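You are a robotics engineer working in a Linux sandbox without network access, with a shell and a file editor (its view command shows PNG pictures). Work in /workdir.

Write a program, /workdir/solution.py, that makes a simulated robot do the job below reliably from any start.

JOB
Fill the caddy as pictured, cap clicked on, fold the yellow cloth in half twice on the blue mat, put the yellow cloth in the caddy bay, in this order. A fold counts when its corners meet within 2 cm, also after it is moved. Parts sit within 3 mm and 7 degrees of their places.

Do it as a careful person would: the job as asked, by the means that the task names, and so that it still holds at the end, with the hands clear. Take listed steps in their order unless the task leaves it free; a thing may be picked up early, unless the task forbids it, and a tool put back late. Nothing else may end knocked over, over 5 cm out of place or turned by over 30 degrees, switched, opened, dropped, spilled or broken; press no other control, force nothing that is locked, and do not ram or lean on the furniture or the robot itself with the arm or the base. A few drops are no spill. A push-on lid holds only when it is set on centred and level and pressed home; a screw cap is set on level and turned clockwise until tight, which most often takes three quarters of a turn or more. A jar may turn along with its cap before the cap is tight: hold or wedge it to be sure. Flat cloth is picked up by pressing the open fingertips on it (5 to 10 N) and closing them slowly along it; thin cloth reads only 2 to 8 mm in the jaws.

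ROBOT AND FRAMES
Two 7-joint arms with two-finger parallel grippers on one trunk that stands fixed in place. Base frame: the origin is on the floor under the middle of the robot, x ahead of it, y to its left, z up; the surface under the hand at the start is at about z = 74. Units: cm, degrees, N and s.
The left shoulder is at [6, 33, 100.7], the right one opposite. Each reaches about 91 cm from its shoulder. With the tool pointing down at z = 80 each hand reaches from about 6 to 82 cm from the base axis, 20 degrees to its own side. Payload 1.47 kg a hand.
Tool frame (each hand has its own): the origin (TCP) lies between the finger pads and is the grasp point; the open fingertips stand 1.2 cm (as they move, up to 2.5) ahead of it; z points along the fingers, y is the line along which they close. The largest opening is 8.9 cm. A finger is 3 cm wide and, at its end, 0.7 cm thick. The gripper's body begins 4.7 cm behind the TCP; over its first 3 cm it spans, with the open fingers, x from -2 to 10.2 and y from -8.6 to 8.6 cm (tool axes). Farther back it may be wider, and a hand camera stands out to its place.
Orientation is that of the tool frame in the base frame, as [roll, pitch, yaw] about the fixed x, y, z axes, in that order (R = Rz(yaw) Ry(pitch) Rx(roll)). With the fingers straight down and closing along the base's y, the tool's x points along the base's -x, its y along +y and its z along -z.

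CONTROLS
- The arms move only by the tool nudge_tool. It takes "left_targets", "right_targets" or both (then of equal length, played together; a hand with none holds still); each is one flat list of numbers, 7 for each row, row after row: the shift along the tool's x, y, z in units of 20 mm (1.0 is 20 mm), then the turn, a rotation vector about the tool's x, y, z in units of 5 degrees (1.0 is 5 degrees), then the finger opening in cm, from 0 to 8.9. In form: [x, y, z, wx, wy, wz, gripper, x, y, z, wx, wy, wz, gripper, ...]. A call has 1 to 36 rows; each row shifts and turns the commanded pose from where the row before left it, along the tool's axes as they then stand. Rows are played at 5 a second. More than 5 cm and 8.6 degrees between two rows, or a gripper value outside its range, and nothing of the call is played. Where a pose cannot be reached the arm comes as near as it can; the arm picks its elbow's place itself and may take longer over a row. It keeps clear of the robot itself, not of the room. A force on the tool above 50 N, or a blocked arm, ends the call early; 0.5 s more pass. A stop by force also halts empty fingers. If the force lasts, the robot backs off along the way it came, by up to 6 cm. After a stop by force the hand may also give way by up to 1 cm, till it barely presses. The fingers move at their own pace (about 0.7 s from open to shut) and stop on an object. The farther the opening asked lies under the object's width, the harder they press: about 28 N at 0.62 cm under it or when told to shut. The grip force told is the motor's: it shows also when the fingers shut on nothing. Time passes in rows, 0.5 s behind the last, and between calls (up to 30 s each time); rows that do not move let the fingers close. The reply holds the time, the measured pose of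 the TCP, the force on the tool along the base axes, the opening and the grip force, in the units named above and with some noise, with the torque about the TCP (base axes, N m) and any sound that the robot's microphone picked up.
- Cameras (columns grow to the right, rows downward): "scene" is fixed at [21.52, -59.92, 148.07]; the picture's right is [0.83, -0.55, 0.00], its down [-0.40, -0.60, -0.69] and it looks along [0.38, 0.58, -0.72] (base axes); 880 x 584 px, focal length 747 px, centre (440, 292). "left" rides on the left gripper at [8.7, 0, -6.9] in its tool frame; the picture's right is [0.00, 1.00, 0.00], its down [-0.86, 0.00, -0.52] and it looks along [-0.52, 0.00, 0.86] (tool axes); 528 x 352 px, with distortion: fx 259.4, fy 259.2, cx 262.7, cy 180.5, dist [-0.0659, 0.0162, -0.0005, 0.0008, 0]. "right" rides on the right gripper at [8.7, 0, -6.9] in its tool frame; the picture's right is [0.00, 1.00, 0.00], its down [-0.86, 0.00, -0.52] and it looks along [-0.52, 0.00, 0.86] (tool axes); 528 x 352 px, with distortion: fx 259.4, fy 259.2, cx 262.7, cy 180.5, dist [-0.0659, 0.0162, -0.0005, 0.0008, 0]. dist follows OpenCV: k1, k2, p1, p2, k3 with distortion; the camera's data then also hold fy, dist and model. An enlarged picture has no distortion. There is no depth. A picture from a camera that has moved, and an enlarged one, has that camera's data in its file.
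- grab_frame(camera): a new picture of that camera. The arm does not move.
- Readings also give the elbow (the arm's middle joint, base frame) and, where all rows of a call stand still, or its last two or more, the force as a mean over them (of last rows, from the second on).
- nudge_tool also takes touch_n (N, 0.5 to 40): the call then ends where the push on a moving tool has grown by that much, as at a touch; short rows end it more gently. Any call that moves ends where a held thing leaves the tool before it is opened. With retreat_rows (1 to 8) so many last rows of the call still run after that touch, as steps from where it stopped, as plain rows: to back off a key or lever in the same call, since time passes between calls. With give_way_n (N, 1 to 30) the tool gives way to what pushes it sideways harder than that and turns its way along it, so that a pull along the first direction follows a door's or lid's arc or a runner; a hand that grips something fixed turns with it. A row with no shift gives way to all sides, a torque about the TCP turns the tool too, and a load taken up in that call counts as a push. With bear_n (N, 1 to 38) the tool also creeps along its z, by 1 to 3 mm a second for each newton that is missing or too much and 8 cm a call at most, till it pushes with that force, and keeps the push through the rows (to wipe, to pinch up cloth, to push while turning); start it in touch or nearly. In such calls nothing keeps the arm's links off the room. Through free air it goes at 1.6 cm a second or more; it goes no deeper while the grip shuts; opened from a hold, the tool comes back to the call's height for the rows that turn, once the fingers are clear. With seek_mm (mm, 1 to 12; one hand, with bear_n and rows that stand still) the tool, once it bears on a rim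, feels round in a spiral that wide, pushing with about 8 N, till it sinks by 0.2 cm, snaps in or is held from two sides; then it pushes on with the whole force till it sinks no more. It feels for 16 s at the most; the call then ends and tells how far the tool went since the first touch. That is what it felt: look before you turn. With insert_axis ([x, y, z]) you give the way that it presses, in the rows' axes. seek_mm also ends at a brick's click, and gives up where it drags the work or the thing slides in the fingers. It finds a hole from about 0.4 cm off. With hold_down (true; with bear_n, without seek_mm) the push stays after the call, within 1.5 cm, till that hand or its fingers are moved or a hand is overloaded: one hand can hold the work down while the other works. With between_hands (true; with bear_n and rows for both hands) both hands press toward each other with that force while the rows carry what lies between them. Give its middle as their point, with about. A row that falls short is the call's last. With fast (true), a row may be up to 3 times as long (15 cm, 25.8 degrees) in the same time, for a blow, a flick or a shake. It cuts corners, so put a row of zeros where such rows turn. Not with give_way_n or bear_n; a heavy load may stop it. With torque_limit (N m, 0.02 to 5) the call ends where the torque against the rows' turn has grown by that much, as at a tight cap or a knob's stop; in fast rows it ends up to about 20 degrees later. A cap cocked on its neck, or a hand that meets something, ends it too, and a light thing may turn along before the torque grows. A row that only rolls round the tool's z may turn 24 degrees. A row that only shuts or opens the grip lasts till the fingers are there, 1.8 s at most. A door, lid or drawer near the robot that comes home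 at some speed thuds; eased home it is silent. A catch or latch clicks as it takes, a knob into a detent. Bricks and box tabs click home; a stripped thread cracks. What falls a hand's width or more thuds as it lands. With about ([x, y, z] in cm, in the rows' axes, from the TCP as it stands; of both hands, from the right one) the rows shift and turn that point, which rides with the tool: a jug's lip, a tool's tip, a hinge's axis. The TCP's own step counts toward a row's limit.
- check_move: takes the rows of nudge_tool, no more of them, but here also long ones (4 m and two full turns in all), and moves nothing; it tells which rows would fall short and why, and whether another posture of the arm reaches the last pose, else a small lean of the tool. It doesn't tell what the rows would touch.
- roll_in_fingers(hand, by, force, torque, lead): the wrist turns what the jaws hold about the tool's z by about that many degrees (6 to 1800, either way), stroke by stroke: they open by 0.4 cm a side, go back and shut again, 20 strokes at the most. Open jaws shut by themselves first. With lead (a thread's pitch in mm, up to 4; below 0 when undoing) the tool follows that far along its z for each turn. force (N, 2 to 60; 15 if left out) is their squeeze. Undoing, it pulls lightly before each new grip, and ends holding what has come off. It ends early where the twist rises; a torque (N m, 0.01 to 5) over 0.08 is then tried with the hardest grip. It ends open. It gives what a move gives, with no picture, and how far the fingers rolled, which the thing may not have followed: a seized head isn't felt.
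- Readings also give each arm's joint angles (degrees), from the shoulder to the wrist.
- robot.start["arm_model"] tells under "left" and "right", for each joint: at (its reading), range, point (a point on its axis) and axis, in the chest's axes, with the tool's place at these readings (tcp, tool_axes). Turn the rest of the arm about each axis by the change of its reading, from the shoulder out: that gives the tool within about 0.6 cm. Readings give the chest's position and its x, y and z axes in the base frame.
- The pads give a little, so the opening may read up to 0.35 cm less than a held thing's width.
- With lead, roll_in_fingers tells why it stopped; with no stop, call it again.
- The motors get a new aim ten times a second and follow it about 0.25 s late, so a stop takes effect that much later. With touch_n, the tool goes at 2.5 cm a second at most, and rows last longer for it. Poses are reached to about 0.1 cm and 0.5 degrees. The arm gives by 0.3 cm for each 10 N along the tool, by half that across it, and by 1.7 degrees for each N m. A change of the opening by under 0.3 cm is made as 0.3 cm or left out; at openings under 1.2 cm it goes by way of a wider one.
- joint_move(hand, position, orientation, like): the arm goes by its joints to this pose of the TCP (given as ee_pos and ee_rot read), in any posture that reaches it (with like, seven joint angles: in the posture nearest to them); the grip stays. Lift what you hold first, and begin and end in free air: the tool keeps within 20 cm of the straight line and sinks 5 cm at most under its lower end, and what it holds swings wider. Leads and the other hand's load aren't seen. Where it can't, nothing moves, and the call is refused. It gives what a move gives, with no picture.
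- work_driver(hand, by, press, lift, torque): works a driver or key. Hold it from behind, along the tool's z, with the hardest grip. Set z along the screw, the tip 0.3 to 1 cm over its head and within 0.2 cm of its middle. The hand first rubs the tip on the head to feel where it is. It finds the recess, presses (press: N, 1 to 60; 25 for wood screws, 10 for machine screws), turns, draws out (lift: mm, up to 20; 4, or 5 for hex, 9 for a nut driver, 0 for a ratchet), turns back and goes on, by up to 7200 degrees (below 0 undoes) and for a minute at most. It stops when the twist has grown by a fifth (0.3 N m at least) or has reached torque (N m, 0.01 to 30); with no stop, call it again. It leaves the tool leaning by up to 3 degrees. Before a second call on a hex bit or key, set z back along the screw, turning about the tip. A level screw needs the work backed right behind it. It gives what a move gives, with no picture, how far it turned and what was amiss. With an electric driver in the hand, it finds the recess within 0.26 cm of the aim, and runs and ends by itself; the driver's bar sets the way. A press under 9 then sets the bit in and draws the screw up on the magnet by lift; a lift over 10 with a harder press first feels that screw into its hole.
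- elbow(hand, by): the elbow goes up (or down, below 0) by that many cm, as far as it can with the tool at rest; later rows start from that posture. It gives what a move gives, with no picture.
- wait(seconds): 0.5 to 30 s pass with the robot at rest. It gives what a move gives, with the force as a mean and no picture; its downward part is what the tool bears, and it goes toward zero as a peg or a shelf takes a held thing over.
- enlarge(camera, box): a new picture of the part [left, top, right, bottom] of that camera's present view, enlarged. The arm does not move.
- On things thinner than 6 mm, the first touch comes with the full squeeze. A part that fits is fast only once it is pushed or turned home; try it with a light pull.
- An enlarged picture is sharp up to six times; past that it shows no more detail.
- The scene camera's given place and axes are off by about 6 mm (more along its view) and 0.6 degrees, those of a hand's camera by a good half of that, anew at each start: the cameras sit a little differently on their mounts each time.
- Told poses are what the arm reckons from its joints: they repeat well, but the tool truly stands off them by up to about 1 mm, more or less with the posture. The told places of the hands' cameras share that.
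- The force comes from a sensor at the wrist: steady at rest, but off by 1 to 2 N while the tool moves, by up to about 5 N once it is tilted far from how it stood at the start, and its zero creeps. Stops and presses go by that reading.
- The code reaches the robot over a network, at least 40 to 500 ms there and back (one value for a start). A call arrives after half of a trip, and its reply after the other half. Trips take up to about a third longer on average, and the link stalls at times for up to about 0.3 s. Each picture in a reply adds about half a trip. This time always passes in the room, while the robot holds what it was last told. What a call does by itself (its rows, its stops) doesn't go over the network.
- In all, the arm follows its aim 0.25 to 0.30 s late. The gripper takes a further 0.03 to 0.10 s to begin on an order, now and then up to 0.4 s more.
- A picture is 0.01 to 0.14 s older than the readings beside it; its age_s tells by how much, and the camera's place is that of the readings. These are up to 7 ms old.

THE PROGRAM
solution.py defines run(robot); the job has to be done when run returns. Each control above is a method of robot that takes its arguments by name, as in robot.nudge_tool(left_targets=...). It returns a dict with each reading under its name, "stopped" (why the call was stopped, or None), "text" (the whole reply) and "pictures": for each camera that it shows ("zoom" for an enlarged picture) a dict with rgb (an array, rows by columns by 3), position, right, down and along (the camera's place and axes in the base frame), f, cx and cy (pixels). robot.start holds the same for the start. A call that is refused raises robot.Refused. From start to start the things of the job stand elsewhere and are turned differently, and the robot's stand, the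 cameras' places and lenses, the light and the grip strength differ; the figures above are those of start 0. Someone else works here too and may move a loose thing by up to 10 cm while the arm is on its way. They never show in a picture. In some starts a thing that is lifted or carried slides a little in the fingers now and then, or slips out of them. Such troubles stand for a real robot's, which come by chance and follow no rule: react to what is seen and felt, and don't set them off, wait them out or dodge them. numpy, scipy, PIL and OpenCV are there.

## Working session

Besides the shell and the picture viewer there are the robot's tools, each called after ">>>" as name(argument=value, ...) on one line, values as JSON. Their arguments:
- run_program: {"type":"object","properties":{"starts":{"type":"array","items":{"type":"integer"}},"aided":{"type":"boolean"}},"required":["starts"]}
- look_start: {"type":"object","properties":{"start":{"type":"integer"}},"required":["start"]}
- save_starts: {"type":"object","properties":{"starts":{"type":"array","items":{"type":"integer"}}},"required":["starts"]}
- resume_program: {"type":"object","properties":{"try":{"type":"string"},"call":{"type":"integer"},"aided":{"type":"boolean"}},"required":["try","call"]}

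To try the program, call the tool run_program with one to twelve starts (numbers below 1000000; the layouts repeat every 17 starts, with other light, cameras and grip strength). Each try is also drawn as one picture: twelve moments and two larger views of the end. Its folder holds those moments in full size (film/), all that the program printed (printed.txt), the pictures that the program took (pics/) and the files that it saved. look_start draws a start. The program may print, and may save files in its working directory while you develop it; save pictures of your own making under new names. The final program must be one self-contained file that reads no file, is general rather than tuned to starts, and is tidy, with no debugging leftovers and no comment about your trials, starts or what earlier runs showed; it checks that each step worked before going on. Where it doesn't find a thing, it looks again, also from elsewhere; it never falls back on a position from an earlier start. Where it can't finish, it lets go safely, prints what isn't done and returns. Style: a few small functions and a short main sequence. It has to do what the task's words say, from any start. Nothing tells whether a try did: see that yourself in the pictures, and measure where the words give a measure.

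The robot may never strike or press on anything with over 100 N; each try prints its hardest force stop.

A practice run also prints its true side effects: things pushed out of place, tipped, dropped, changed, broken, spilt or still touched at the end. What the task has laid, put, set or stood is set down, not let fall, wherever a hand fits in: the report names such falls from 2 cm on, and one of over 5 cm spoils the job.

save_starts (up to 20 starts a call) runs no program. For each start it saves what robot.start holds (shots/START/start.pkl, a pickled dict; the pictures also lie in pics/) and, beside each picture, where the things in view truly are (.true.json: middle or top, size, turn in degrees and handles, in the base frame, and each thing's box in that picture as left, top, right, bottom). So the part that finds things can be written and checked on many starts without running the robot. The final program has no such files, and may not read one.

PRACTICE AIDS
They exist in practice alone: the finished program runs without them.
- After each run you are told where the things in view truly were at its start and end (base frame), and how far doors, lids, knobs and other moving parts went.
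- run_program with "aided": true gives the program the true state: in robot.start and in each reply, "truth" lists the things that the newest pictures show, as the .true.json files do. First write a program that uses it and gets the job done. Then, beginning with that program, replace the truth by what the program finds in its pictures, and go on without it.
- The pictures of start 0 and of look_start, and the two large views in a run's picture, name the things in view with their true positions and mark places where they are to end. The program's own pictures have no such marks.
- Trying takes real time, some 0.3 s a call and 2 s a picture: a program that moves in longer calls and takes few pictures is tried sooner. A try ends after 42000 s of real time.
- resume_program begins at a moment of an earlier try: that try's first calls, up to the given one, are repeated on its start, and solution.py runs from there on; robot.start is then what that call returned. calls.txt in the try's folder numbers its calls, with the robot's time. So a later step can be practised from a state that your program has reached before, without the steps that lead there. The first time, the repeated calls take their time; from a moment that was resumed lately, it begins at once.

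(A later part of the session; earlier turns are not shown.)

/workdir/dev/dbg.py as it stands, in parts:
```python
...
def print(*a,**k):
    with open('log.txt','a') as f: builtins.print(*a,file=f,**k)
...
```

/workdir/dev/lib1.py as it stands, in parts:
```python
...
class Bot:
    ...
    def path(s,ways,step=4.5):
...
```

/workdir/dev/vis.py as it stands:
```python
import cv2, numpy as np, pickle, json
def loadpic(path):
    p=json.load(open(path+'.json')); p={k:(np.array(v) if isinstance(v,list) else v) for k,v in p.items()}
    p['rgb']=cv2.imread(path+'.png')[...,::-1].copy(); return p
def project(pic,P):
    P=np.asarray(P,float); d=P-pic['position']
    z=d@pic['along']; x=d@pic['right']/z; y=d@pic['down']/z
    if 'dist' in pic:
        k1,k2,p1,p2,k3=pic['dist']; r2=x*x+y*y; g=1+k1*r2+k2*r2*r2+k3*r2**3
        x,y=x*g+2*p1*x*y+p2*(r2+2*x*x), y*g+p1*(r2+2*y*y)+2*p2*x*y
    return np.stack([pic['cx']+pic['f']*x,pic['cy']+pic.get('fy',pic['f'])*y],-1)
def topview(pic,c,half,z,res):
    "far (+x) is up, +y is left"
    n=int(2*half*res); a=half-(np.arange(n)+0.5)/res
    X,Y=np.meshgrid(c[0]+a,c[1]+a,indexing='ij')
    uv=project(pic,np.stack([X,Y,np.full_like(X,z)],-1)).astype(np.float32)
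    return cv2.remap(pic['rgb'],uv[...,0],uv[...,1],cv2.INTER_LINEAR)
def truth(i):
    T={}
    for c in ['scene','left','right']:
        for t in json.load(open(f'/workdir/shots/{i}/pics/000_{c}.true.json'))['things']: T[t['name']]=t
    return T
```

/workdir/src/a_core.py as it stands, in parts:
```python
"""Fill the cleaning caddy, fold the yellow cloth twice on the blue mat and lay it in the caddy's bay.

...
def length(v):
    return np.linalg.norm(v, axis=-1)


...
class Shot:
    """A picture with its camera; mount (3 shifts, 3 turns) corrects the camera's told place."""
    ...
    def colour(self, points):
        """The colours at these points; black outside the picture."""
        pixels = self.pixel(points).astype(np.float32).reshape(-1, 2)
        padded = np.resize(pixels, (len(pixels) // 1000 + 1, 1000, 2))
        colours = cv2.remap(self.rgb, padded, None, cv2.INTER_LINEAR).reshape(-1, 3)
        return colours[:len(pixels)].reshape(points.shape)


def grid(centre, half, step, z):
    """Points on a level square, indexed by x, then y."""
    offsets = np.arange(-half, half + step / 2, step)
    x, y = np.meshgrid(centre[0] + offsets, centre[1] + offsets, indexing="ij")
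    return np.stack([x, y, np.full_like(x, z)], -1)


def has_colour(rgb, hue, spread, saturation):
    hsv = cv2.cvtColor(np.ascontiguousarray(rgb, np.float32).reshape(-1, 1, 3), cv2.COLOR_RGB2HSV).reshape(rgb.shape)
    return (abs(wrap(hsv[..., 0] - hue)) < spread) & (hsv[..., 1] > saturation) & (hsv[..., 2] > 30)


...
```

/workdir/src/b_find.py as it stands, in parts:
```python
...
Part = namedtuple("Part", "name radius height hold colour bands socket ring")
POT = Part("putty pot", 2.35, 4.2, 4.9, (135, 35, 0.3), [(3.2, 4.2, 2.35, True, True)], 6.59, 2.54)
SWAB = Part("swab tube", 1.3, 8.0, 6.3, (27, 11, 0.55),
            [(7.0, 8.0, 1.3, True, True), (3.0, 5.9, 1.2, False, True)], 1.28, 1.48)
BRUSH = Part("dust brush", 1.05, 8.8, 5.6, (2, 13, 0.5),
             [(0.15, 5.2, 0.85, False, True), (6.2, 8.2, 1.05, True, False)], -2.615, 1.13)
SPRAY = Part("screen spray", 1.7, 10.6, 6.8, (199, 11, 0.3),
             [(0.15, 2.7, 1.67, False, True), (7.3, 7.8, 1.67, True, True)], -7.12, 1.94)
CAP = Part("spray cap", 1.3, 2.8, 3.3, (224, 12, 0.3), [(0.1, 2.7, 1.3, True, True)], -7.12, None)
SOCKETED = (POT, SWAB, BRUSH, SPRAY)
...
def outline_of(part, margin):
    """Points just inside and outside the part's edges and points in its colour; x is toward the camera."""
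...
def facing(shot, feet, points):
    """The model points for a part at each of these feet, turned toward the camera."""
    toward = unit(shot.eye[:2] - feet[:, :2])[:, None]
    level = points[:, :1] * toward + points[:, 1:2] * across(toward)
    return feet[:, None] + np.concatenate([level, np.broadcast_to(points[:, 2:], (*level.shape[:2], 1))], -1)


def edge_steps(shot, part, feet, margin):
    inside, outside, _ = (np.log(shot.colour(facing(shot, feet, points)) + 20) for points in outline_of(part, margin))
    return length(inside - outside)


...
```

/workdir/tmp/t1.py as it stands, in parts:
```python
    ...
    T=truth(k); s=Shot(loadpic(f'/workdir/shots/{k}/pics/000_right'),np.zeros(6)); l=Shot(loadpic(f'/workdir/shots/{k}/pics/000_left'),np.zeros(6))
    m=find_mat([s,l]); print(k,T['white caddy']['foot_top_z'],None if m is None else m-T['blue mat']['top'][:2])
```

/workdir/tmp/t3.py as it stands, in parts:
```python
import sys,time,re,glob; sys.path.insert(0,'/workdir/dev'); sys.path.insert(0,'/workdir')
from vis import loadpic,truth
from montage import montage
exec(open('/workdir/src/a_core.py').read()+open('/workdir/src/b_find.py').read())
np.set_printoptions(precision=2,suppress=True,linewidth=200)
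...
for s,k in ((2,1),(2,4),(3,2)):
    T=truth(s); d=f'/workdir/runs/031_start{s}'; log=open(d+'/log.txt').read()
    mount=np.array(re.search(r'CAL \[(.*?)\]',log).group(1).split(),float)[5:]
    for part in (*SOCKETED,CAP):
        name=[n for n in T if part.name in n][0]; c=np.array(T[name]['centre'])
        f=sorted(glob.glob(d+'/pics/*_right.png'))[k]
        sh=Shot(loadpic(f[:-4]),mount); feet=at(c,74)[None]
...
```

View /workdir/tmp/m.png

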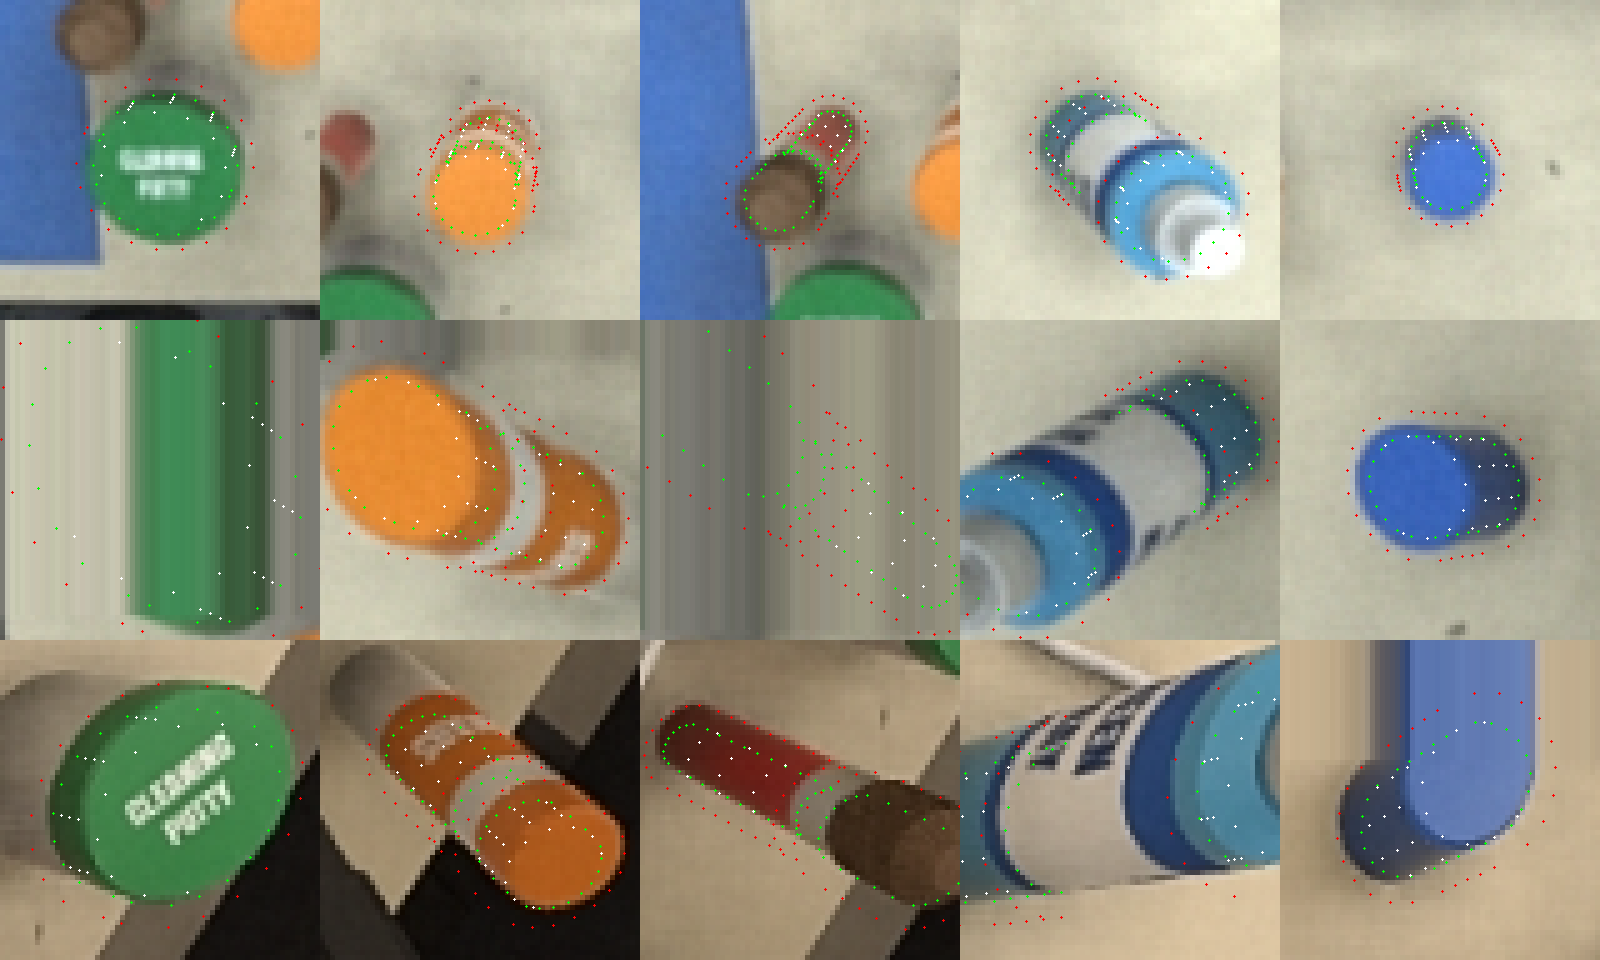

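```bash
cd /workdir; sed -i 's/BRUSH = Part("dust brush", 1.05, 8.8, 5.6, (2, 13, 0.5)/BRUSH = Part("dust brush", 1.05, 8.8, 5.6, (5, 14, 0.38)/; s/(135, 35, 0.3)/(130, 35, 0.2)/; s/(27, 11, 0.55)/(26, 9, 0.45)/; s/(199, 11, 0.3)/(198, 12, 0.25)/; s/(224, 12, 0.3)/(223, 12, 0.2)/' src/b_find.py
cat > tmp/t2.py <<'E'
import sys,time,re,glob; sys.path.insert(0,'/workdir/dev')
from vis import loadpic,truth
exec(open('/workdir/src/a_core.py').read()+open('/workdir/src/b_find.py').read())
np.set_printoptions(precision=2,suppress=True,linewidth=200)
for s in (0,2,3,8,11,16):
    T=truth(s); d=f'/workdir/runs/031_start{s}'; log=open(d+'/log.txt').read(); m=T['blue mat']['top']
    mount=np.array(re.search(r'CAL \[(.*?)\]',log).group(1).split(),float)[5:]*(s!=11)
    for part in (*SOCKETED,CAP):
        name=[n for n in T if part.name in n][0]; c=np.array(T[name]['centre']); out=[]
        for f in sorted(glob.glob(d+'/pics/*_right.png'))[1:6]:
            sh=Shot(loadpic(f[:-4]),mount); feet=grid(T['white caddy']['centre'],42,0.3,74).reshape(-1,3)
            feet=feet[(feet[:,0]>m[0]-21.5)&~((feet[:,0]>m[0]+19)&(feet[:,1]>m[1]-23))]
            share=has_colour(sh.colour(facing(sh,feet,outline_of(part,0)[2])),*part.colour).mean(1)
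            feet,share=feet[share>0.4],share[share>0.4]
            if not len(feet): out.append('-'); continue
            e=np.minimum(edge_steps(sh,part,feet,0.25)/0.4,1).mean(1); sc=e+0.3*share; t=length(feet[:,:2]-c[:2])<2
            o=''
            for k in (t,~t):
                if k.any(): i=np.where(k)[0][sc[k].argmax()]; o+='%d/%d'%(e[i]*100,share[i]*100)
                o+='|'
            out.append(o[:-1])
        print(s,part.name,*['%-12s'%o for o in out])
E
python3 tmp/t2.py | sort -k2,3 -s
```

```text
0 dust brush 97/100|62/41 96/100|44/41 73/100|55/50 73/66|47/41  97/100|53/75
2 dust brush 92/91|46/41  82/100|59/50 92/100|73/41 |46/83       91/91|43/66 
3 dust brush 98/100|60/58 98/100|38/41 97/100|63/66 98/100|60/41 97/100|55/75
8 dust brush 97/100|      72/100|      97/100|64/66 90/100|      97/83|      
11 dust brush 96/100|      93/100|65/41 95/100|54/75 97/100|65/75 96/100|     
16 dust brush 96/100|66/41 -            74/100|67/66 61/100|51/66 97/100|64/50
0 putty pot 100/100|50/71 99/100|44/52 95/100|40/57 90/80|59/42  100/100|50/66
2 putty pot 99/100|61/66 -            -            -            99/100|58/80
3 putty pot 93/100|42/42 100/100|57/52 98/95|48/47  94/95|49/61  94/100|41/42
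8 putty pot 98/100|39/57 99/100|42/66 100/100|48/57 100/100|44/42 99/100|36/61
11 putty pot 100/100|68/57 95/100|60/47 99/100|61/61 -            99/100|69/57
16 putty pot 99/100|50/57 100/100|54/61 100/100|55/61 95/100|38/47 100/100|50/52
0 screen spray 86/63|       -            92/100|39/42 89/100|      85/63|      
2 screen spray 81/75|       84/96|       87/87|       89/87|       81/87|      
3 screen spray 85/66|       85/84|       93/87|       92/84|       81/66|      
8 screen spray 86/84|       -            -            94/96|       88/78|      
11 screen spray 90/96|       78/75|52/45  89/87|       88/96|       90/100|     
16 screen spray 85/72|       -            -            91/90|36/42  84/60|      
0 spray cap 100/95|55/100 |61/100      97/100|58/100 |70/52       100/95|80/47
2 spray cap 100/100|81/52 100/100|67/80 100/100|67/80 100/100|73/85 100/100|79/47
3 spray cap 100/76|81/42 75/71|54/100 84/71|65/76  100/80|71/71 100/85|67/42
8 spray cap |68/66       |56/100      100/100|78/57 100/100|78/80 |76/52      
11 spray cap 100/95|80/47 99/100|62/90 100/95|70/76 100/90|82/61 99/90|73/47 
16 spray cap 100/85|60/100 |70/42       100/100|77/47 99/90|76/61  100/76|72/42
0 swab tube |29/100      -            |53/42       82/84|77/48  |30/100     
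2 swab tube 90/66|38/100 -            66/54|64/42  90/93|56/66  90/69|38/100
3 swab tube 91/100|83/42 96/93|82/51  98/93|80/54  82/90|76/48  91/100|83/45
8 swab tube 94/81|88/42  |46/63       98/93|83/54  86/90|80/54  93/81|86/42 
11 swab tube 95/84|52/78  -            |55/69       |77/51       93/87|49/81 
16 swab tube 87/78|77/42  -            96/90|80/51  96/90|90/48  86/78|73/48 
```

```bash
cd /workdir; python3 -c "
import sys; sys.path.insert(0,'dev')
from vis import *
for s in (2,3,8):
    T=truth(s); print(s,[(n,t.get('centre') or t.get('top')) for n,t in T.items() if 'phone' not in n and 'lead' not in n and 'cable' not in n])
print(truth(2)['caddy bay'] if 'caddy bay' in truth(2) else '')
"; cat dev/kin.py; sed -n 1,100p dev/lib1.py | grep -n "def " 
```

```text
2 [('white caddy', [71.5, -26.7, 75.3]), ('screen spray', [50.6, -35.0, 79.3]), ('dust brush', [51.7, -14.4, 78.4]), ('swab tube', [51.9, -19.1, 78.0]), ('cleaning putty pot', [46.2, -15.1, 76.1]), ('spray cap', [52.1, -25.4, 75.4]), ('yellow cloth', [62.4, 31.7, 75.7]), ('blue mat', [60.2, 8.5, 74.1]), ('caddy bay', [75.0, -26.7, 74.4]), ('wide white plug', [64.0, -43.8, 74.4]), ('slim white plug', [64.0, -49.2, 74.4]), ('wide black plug', [64.0, -54.8, 74.4])]
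3 [('white caddy', [47.9, -19.4, 75.3]), ('screen spray', [35.5, -35.0, 79.3]), ('dust brush', [31.2, -22.0, 78.4]), ('swab tube', [29.4, -14.8, 78.0]), ('cleaning putty pot', [28.9, -27.8, 76.1]), ('spray cap', [43.3, -35.9, 75.4]), ('yellow cloth', [48.3, 37.9, 75.4]), ('blue mat', [45.2, 13.5, 74.1]), ('caddy bay', [44.4, -19.5, 74.4]), ('wide white plug', [49.0, -38.8, 74.4]), ('slim white plug', [49.0, -44.2, 74.4]), ('caddy leaflet', [74.9, 12.5, 87.3]), ('wide black plug', [49.0, -49.8, 74.4])]
8 [('white caddy', [74.5, -17.4, 75.4]), ('screen spray', [60.0, -42.5, 79.3]), ('dust brush', [56.6, -29.3, 78.4]), ('swab tube', [53.4, -40.6, 78.0]), ('cleaning putty pot', [58.9, -19.3, 76.1]), ('spray cap', [83.0, -37.7, 75.4]), ('yellow cloth', [74.4, 23.8, 75.7]), ('blue mat', [70.2, 3.5, 74.1]), ('caddy bay', [74.0, -13.9, 74.6]), ('wide white plug', [74.0, -48.8, 74.4])]
{'name': 'caddy bay', 'top': [75.0, -26.7, 74.4], 'size': [18.8, 18.8], 'yaw': 90.0}
import numpy as np, pickle
from scipy.spatial.transform import Rotation as Rot
from scipy.optimize import least_squares
S=pickle.load(open('/workdir/shots/0/start.pkl','rb'))
def fk(h,q,S=S,pts=False):
    m=S['arm_model'][h]; R=np.eye(3); t=np.zeros(3); out=[]
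    for a,p,d in zip(m['axis'],m['point'],np.array(q)-m['at']):
        out.append(R@p+t+[0,0,100.7])
        r=Rot.from_rotvec(np.radians(d)*np.array(a)/np.linalg.norm(a)).as_matrix(); t=t+R@(p-r@p); R=R@r
    if pts: return out
    return R@m['tcp']+t+[0,0,100.7], R@np.array(m['tool_axes']).T
def ik(h,p,R,q0):
    def f(x):
        q=[x[0],x[1],0,x[2],x[3],x[4],x[5]]; P,Q=fk(h,q)
        return np.r_[P-p,Rot.from_matrix(Q.T@R).as_rotvec()*30]
    r=least_squares(f,q0); x=r.x; return np.round([x[0],x[1],0,*x[2:]],1), round(r.cost,3)
if __name__=='__main__':
    from lib0 import down
    for h,p in [('left',[45,20,104]),('right',[45,-20,104]),('left',[60,20,77]),('right',[60,5,77]),('right',[30,-30,77]),('left',[30,25,77])]:
        for yaw in (90,0,-90): print(h,p,yaw,ik(h,np.array(p),down(yaw),[0,0,120,0,60,0]))
5:def tip(w): return 2.5-5.5*(1-np.sqrt(1-((w/2-0.9)/5.5)**2))
6:def P(xy,z): return A(xy[0],xy[1],z)
7:def unit(v): return v/np.linalg.norm(v)
8:def ang(v): return np.degrees(np.arctan2(v[1],v[0]))
9:def head(a): return A(np.cos(np.radians(a)),np.sin(np.radians(a)))
10:def wrap(a): return (a+180)%360-180
11:def perp(v): return A(-v[1],v[0])
12:def orient(yaw,lean=(0,0)):
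17:    def __init__(s,robot):
22:    def pos(s,h): return np.array(s.last[h+'_ee_pos'],float)
23:    def rot(s,h): return Rot.from_euler('xyz',s.last[h+'_ee_rot'],degrees=True).as_matrix()
24:    def state(s,h):
27:    def meas(s,h):
33:    def rows(s,h,states):
39:    def play(s,paths,**kw):
55:    def path(s,ways,step=4.5):
70:    def go(s,h,*ways,step=4.5,**kw): return s.play(s.path({h:ways},step),**kw)
71:    def both(s,L,R,step=4.5,**kw): return s.play(s.path({'left':L,'right':R},step),**kw)
72:    def home(s,h,p,yaw):
75:    def show(s,h,msg=''):
77:    def pic(s,c): return s.r.grab_frame(camera=c)['pictures'][c]
78:    def truth(s,name):
81:    def cloth(s,msg=''):
87:def touch(b,h,w0):
90:def shut(b,hands,w0,press=0.35,ws=(0,)):
95:def stamp(b,m=''): print('##',m,'sim',b.last['time'],'real',round(time.time()-T0,1),time.strftime('%H:%M:%S'))
96:def leanfor(h,xy):
99:def print(*a,**k):
```

```bash
cd /workdir; sed -n 22,54p dev/lib1.py; grep -v slow runs/029_start8/log.txt | cut -c1-210; cat dev/e20.py | head -14
```

```text
    def pos(s,h): return np.array(s.last[h+'_ee_pos'],float)
    def rot(s,h): return Rot.from_euler('xyz',s.last[h+'_ee_rot'],degrees=True).as_matrix()
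    def state(s,h):
        if h in s.cmd: return s.cmd[h].copy()
        return s.meas(h)
    def meas(s,h):
        R=s.rot(h); z=R[:,2]; a=np.degrees(np.arccos(np.clip(-z[2],-1,1))); lean=z[:2]/max(np.linalg.norm(z[:2]),1e-9)*a
        x=Rot.from_rotvec([lean[1],-lean[0],0],degrees=True).inv().apply(R[:,0]); yaw=ang(x)
        J=s.last[h+'_joint angles']; sg=1 if h=='left' else -1
        est=sg*J[6]+ang(s.pos(h)[:2]-SH[h]); yaw=est+wrap(yaw-est)
        return np.r_[s.pos(h),yaw,lean,s.grip[h]]
    def rows(s,h,states):
        w=s.state(h); p,R=w[:3],orient(w[3],w[4:6]); out=[]
        for w in states:
            q,Q=w[:3],orient(w[3],w[4:6])
            out.append([*(R.T@(q-p)/2),*(Rot.from_matrix(R.T@Q).as_rotvec(degrees=True)/5),w[6]]); p,R=q,Q
        return out
    def play(s,paths,**kw):
        n=len(next(iter(paths.values()))); t0=s.last['time']
        for i in range(0,n,36):
            a={h+'_targets':[float(x) for r in s.rows(h,v[i:i+36]) for x in r] for h,v in paths.items()}
            s.last=s.r.nudge_tool(**a,**kw)
            for h,v in paths.items():
                s.grip[h]=v[i:i+36][-1][6]; s.cmd[h]=v[i:i+36][-1].copy()
                if s.last['stopped'] or 'bear_n' in kw or np.linalg.norm(s.last[h+'_wrist_force'])<1.5 or np.linalg.norm(s.pos(h)-s.cmd[h][:3])>1.5: del s.cmd[h]
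            if s.last['stopped']:
                if 'as much as was asked' not in s.last['stopped']: print('  stopped:',s.last['stopped'])
                return s.last
        for h,v in paths.items():
            e=np.linalg.norm(s.pos(h)-v[-1][:3])
            if e>0.9: print('  SHORT',h,round(e,2),s.last[h+'_joint angles'],[l for l in s.last['text'].split('\n') if ': [' not in l])
        if s.last['time']-t0>n*0.2+2.5: print('  slow: rows',n,'took',round(s.last['time']-t0,1))
        return s.last
##  sim 87.8 real 7.3 16:09:29
PARAM {'side': 5.3, 'high': 7, 'back': 4.6, 'pics': 2}
 cloth [[66.0, 26.9, 74.2], [66.5, -2.1, 74.3], [66.1, -2.9, 74.2], [65.9, 26.5, 74.1]] open 0.52 top 75.2 sides [29.   0.9 29.4  0.4]
  SHORT left 1.51 [15.5, 24.4, -11.5, 113.4, 6.5, 42.9, 0.1] ['time: 94.3', 'left_gripper_width: 1.16', 'left_finger_force: 0.0', 'right_gripper_width: 3.48', 'right_finger_force: 0.1']
shoved cloth [[66.5, 29.6, 74.3], [66.3, 0.1, 74.3], [65.8, -0.7, 74.2], [66.4, 29.1, 74.1]] open 0.51 top 75.3 sides [29.5  0.9 29.8  0.5]
   bear t 97.6 left [61.45 27.68 76.18 -0.3   0.19 -2.6 ] F [-6.4, 2.8, 20.6] w 6.04 6.6 J [ 12  33  -8 108  11  39  -4]
dz -0.17022728681503452 torque [0.09, 0.38, 0.11]
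  SHORT left 0.93 [12.1, 33.0, -7.0, 107.4, 12.7, 39.4, -3.9] ['time: 100.5', 'left_gripper_width: 2.44', 'left_finger_force: 3.1', 'right_gripper_width: 3.48', 'right_finger_force: 0.1']
   half t 100.5 left [61.65 26.35 76.57 -0.42  0.57 -4.3 ] F [-2.5, 6.5, 28.8] w 2.44 3.1 J [ 12  33  -7 107  13  39  -4]
torque [0.41, 0.48, -0.13]
  SHORT left 1.46 [10.2, 32.9, -5.6, 107.5, 14.7, 39.3, -6.0] ['time: 103.0', 'left_gripper_width: 1.0', 'left_finger_force: 26.7', 'right_gripper_width: 3.48', 'right_finger_force: 0.0']
   shut t 103.0 left [61.71 26.49 76.59 -0.04  0.7  -6.3 ] F [-2.3, 14.7, 28.3] w 1.0 26.7 J [ 10  33  -6 108  15  39  -6]
 cloth [[65.7, 29.0, 74.4], [66.6, 1.6, 74.3], [66.1, 0.8, 74.2], [66.0, 28.4, 74.9]] open 0.48 top 76.0 sides [27.4  0.9 27.6  0.8]
  SHORT left 1.27 [25.9, 31.2, -7.2, 99.3, 5.1, 49.7, 15.8] ['time: 106.0', 'left_gripper_width: 0.68', 'left_finger_force: 17.1', 'right_gripper_width: 3.48', 'right_finger_force: 0.0']
top cloth [[64.4, 16.0, 80.3], [66.6, 1.6, 74.3], [66.1, 0.8, 74.2], [64.1, 15.8, 79.4]] open 0.31 top 82.1 sides [15.8  0.9 16.   1. ]
laid cloth [[64.8, 6.5, 75.6], [66.6, 1.5, 74.3], [66.1, 0.7, 74.2], [64.9, 6.3, 75.0]] open 0.24 top 77.3 sides [5.5 0.9 5.8 0.6]
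LAID2 along [-2.74  2.24  3.04 -2.54] across [ 0.84 -1.03 -0.54  0.73] gap 5.94
 t 108.3 left [60.8   4.33 77.37 -0.6   0.1  -0.2 ] F [-0.1, 0.1, 0.4] w 0.68 17.3 J [32 42 -5 90  5 48 24]
FOLD2 cloth [[65.3, -0.7, 74.8], [66.7, 1.5, 74.3], [66.1, 0.7, 74.2], [65.5, 1.3, 76.1]] open 0.26 top 77.3 sides [2.7 1.  2.1 2.4]
GAPS2 along [ 1.41 -0.81 -0.   -0.59] across [ 0.58 -0.79 -0.2   0.41] gap 2.61 [[51.8, 14.9, 75.5], [52.3, 0.7, 76.0], [65.3, -0.7, 74.8], [66.4, 14.9, 75.5]]
## fold2 sim 114.4 real 248.3 16:13:30
   bear t 126.7 right [60.79  2.6  76.39 -1.29  0.3   4.29] F [-8.6, -7.3, 19.3] w 6.08 7.5 J [29 48  4 81  0 48 33]
dz -0.09940313557184766 torque [-0.67, 0.34, -0.2]
  SHORT right 1.16 [25.4, 48.0, 8.0, 82.4, 4.0, 44.0, 28.5] ['time: 129.6', 'left_gripper_width: 8.88', 'left_finger_force: 0.0', 'right_gripper_width: 2.41', 'right_finger_force: 2.6']
   half t 129.6 right [61.45  3.81 76.93 -0.74  0.74 10.59] F [-0.5, -9.1, 26.3] w 2.41 2.6 J [25 48  8 82  4 44 28]
torque [-0.54, 0.44, 0.13]
  SHORT right 1.24 [22.2, 47.5, 11.1, 85.0, 6.9, 40.0, 24.9] ['time: 132.1', 'left_gripper_width: 8.88', 'left_finger_force: 0.1', 'right_gripper_width: 0.88', 'right_finger_force: 24.2']
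   shut t 132.1 right [61.57  4.07 76.83 -0.79  1.02 14.99] F [-1.2, -12.9, 24.7] w 0.88 24.2 J [22 48 11 85  7 40 25]
 cloth [[64.6, 1.6, 76.4], [66.2, 2.1, 75.1], [65.4, 1.8, 74.7], [66.2, 3.3, 78.6]] open 0.23 top 78.6 sides [2.1 0.9 4.3 3.2]
  SHORT right 13.33 [38.2, 67.6, 2.5, 23.2, -1.5, 88.6, 40.1] ['time: 134.8', 'left_gripper_width: 8.88', 'left_finger_force: 0.0', 'right_gripper_width: 0.81', 'right_finger_force: 22.6', 'right hand out of re
hanging cloth [[64.6, 9.3, 89.7], [65.9, 9.4, 88.4], [65.5, 9.3, 87.4], [66.1, 12.3, 91.5]] open 0.07 top 91.5 sides [1.8 1.1 5.1 3.8]
   hang t 134.8 right [61.38 11.87 89.67 -0.9  -0.08  1.  ] F [0.0, -0.2, 0.1] w 0.81 22.6 J [38 68  2 23 -2 89 40]
over cloth [[79.3, -14.8, 88.0], [78.6, -16.1, 87.4], [78.9, -15.6, 86.5], [80.6, -17.9, 91.5]] open 0.1 top 91.6 sides [1.6 1.1 5.8 4.9]
laid cloth [[67.1, -16.9, 76.9], [66.9, -18.6, 76.0], [66.6, -18.8, 75.8], [70.1, -19.4, 80.1]] open 0.22 top 80.1 sides [1.9 0.4 5.6 5. ]
LAID3 along [ 0.35  0.79  1.12 -2.26] across [ 1.59 -0.06 -0.22 -1.31] gap 3.91
BAY cloth [[65.0, -19.4, 76.9], [66.4, -20.2, 74.6], [66.3, -19.9, 74.6], [66.1, -20.1, 77.5]] open 0.26 top 77.5 sides [2.8 0.3 2.9 1.4]
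GAPS3 along [ 0.87 -0.4  -0.35 -0.12] across [ 0.63 -0.36 -0.05 -0.22] gap 1.61 [[63.8, -6.0, 75.6], [65.0, -19.4, 76.9], [79.9, -18.8, 76.0], [78.1, -4.4, 76.1]]
## bay sim 146.3 real 517.0 16:17:59
import json
def run(robot):
    b=Bot(robot); stamp(b); h='right'; cad=b.truth('white caddy'); c=np.array(cad['centre'][:2]); d=head(cad['yaw']+90); s=c+d*9.8
    print(json.dumps(robot.start['truth'])); print(robot.start.keys()); print(robot.start['arm_model'])
    b.go('left',W(p=A(35,40,104)))
    b.home(h,A(50,-15,100),0); stamp(b)
    for yaw,z in((0,92),(90,92),(-90,92),(0,100)):
        b.go(h,W(p=P(s-head(yaw)*3,z),yaw=yaw)); b.pic(h); b.r.enlarge(camera=h,box=[114,10,414,210])
    stamp(b)
    for n in('screen spray','spray cap','dust brush'):
        t=[t for t in robot.start['truth'] if t['name']==n][0]; p=np.array(t['centre'][:2])
        b.go(h,W(p=P(p+A(3,0),92),yaw=0)); b.pic(h); b.r.enlarge(camera=h,box=[164,100,364,300])
    stamp(b)
    b.r.enlarge(camera='scene',box=[480,40,760,320]); b.r.enlarge(camera='scene',box=[400,400,600,560])
```

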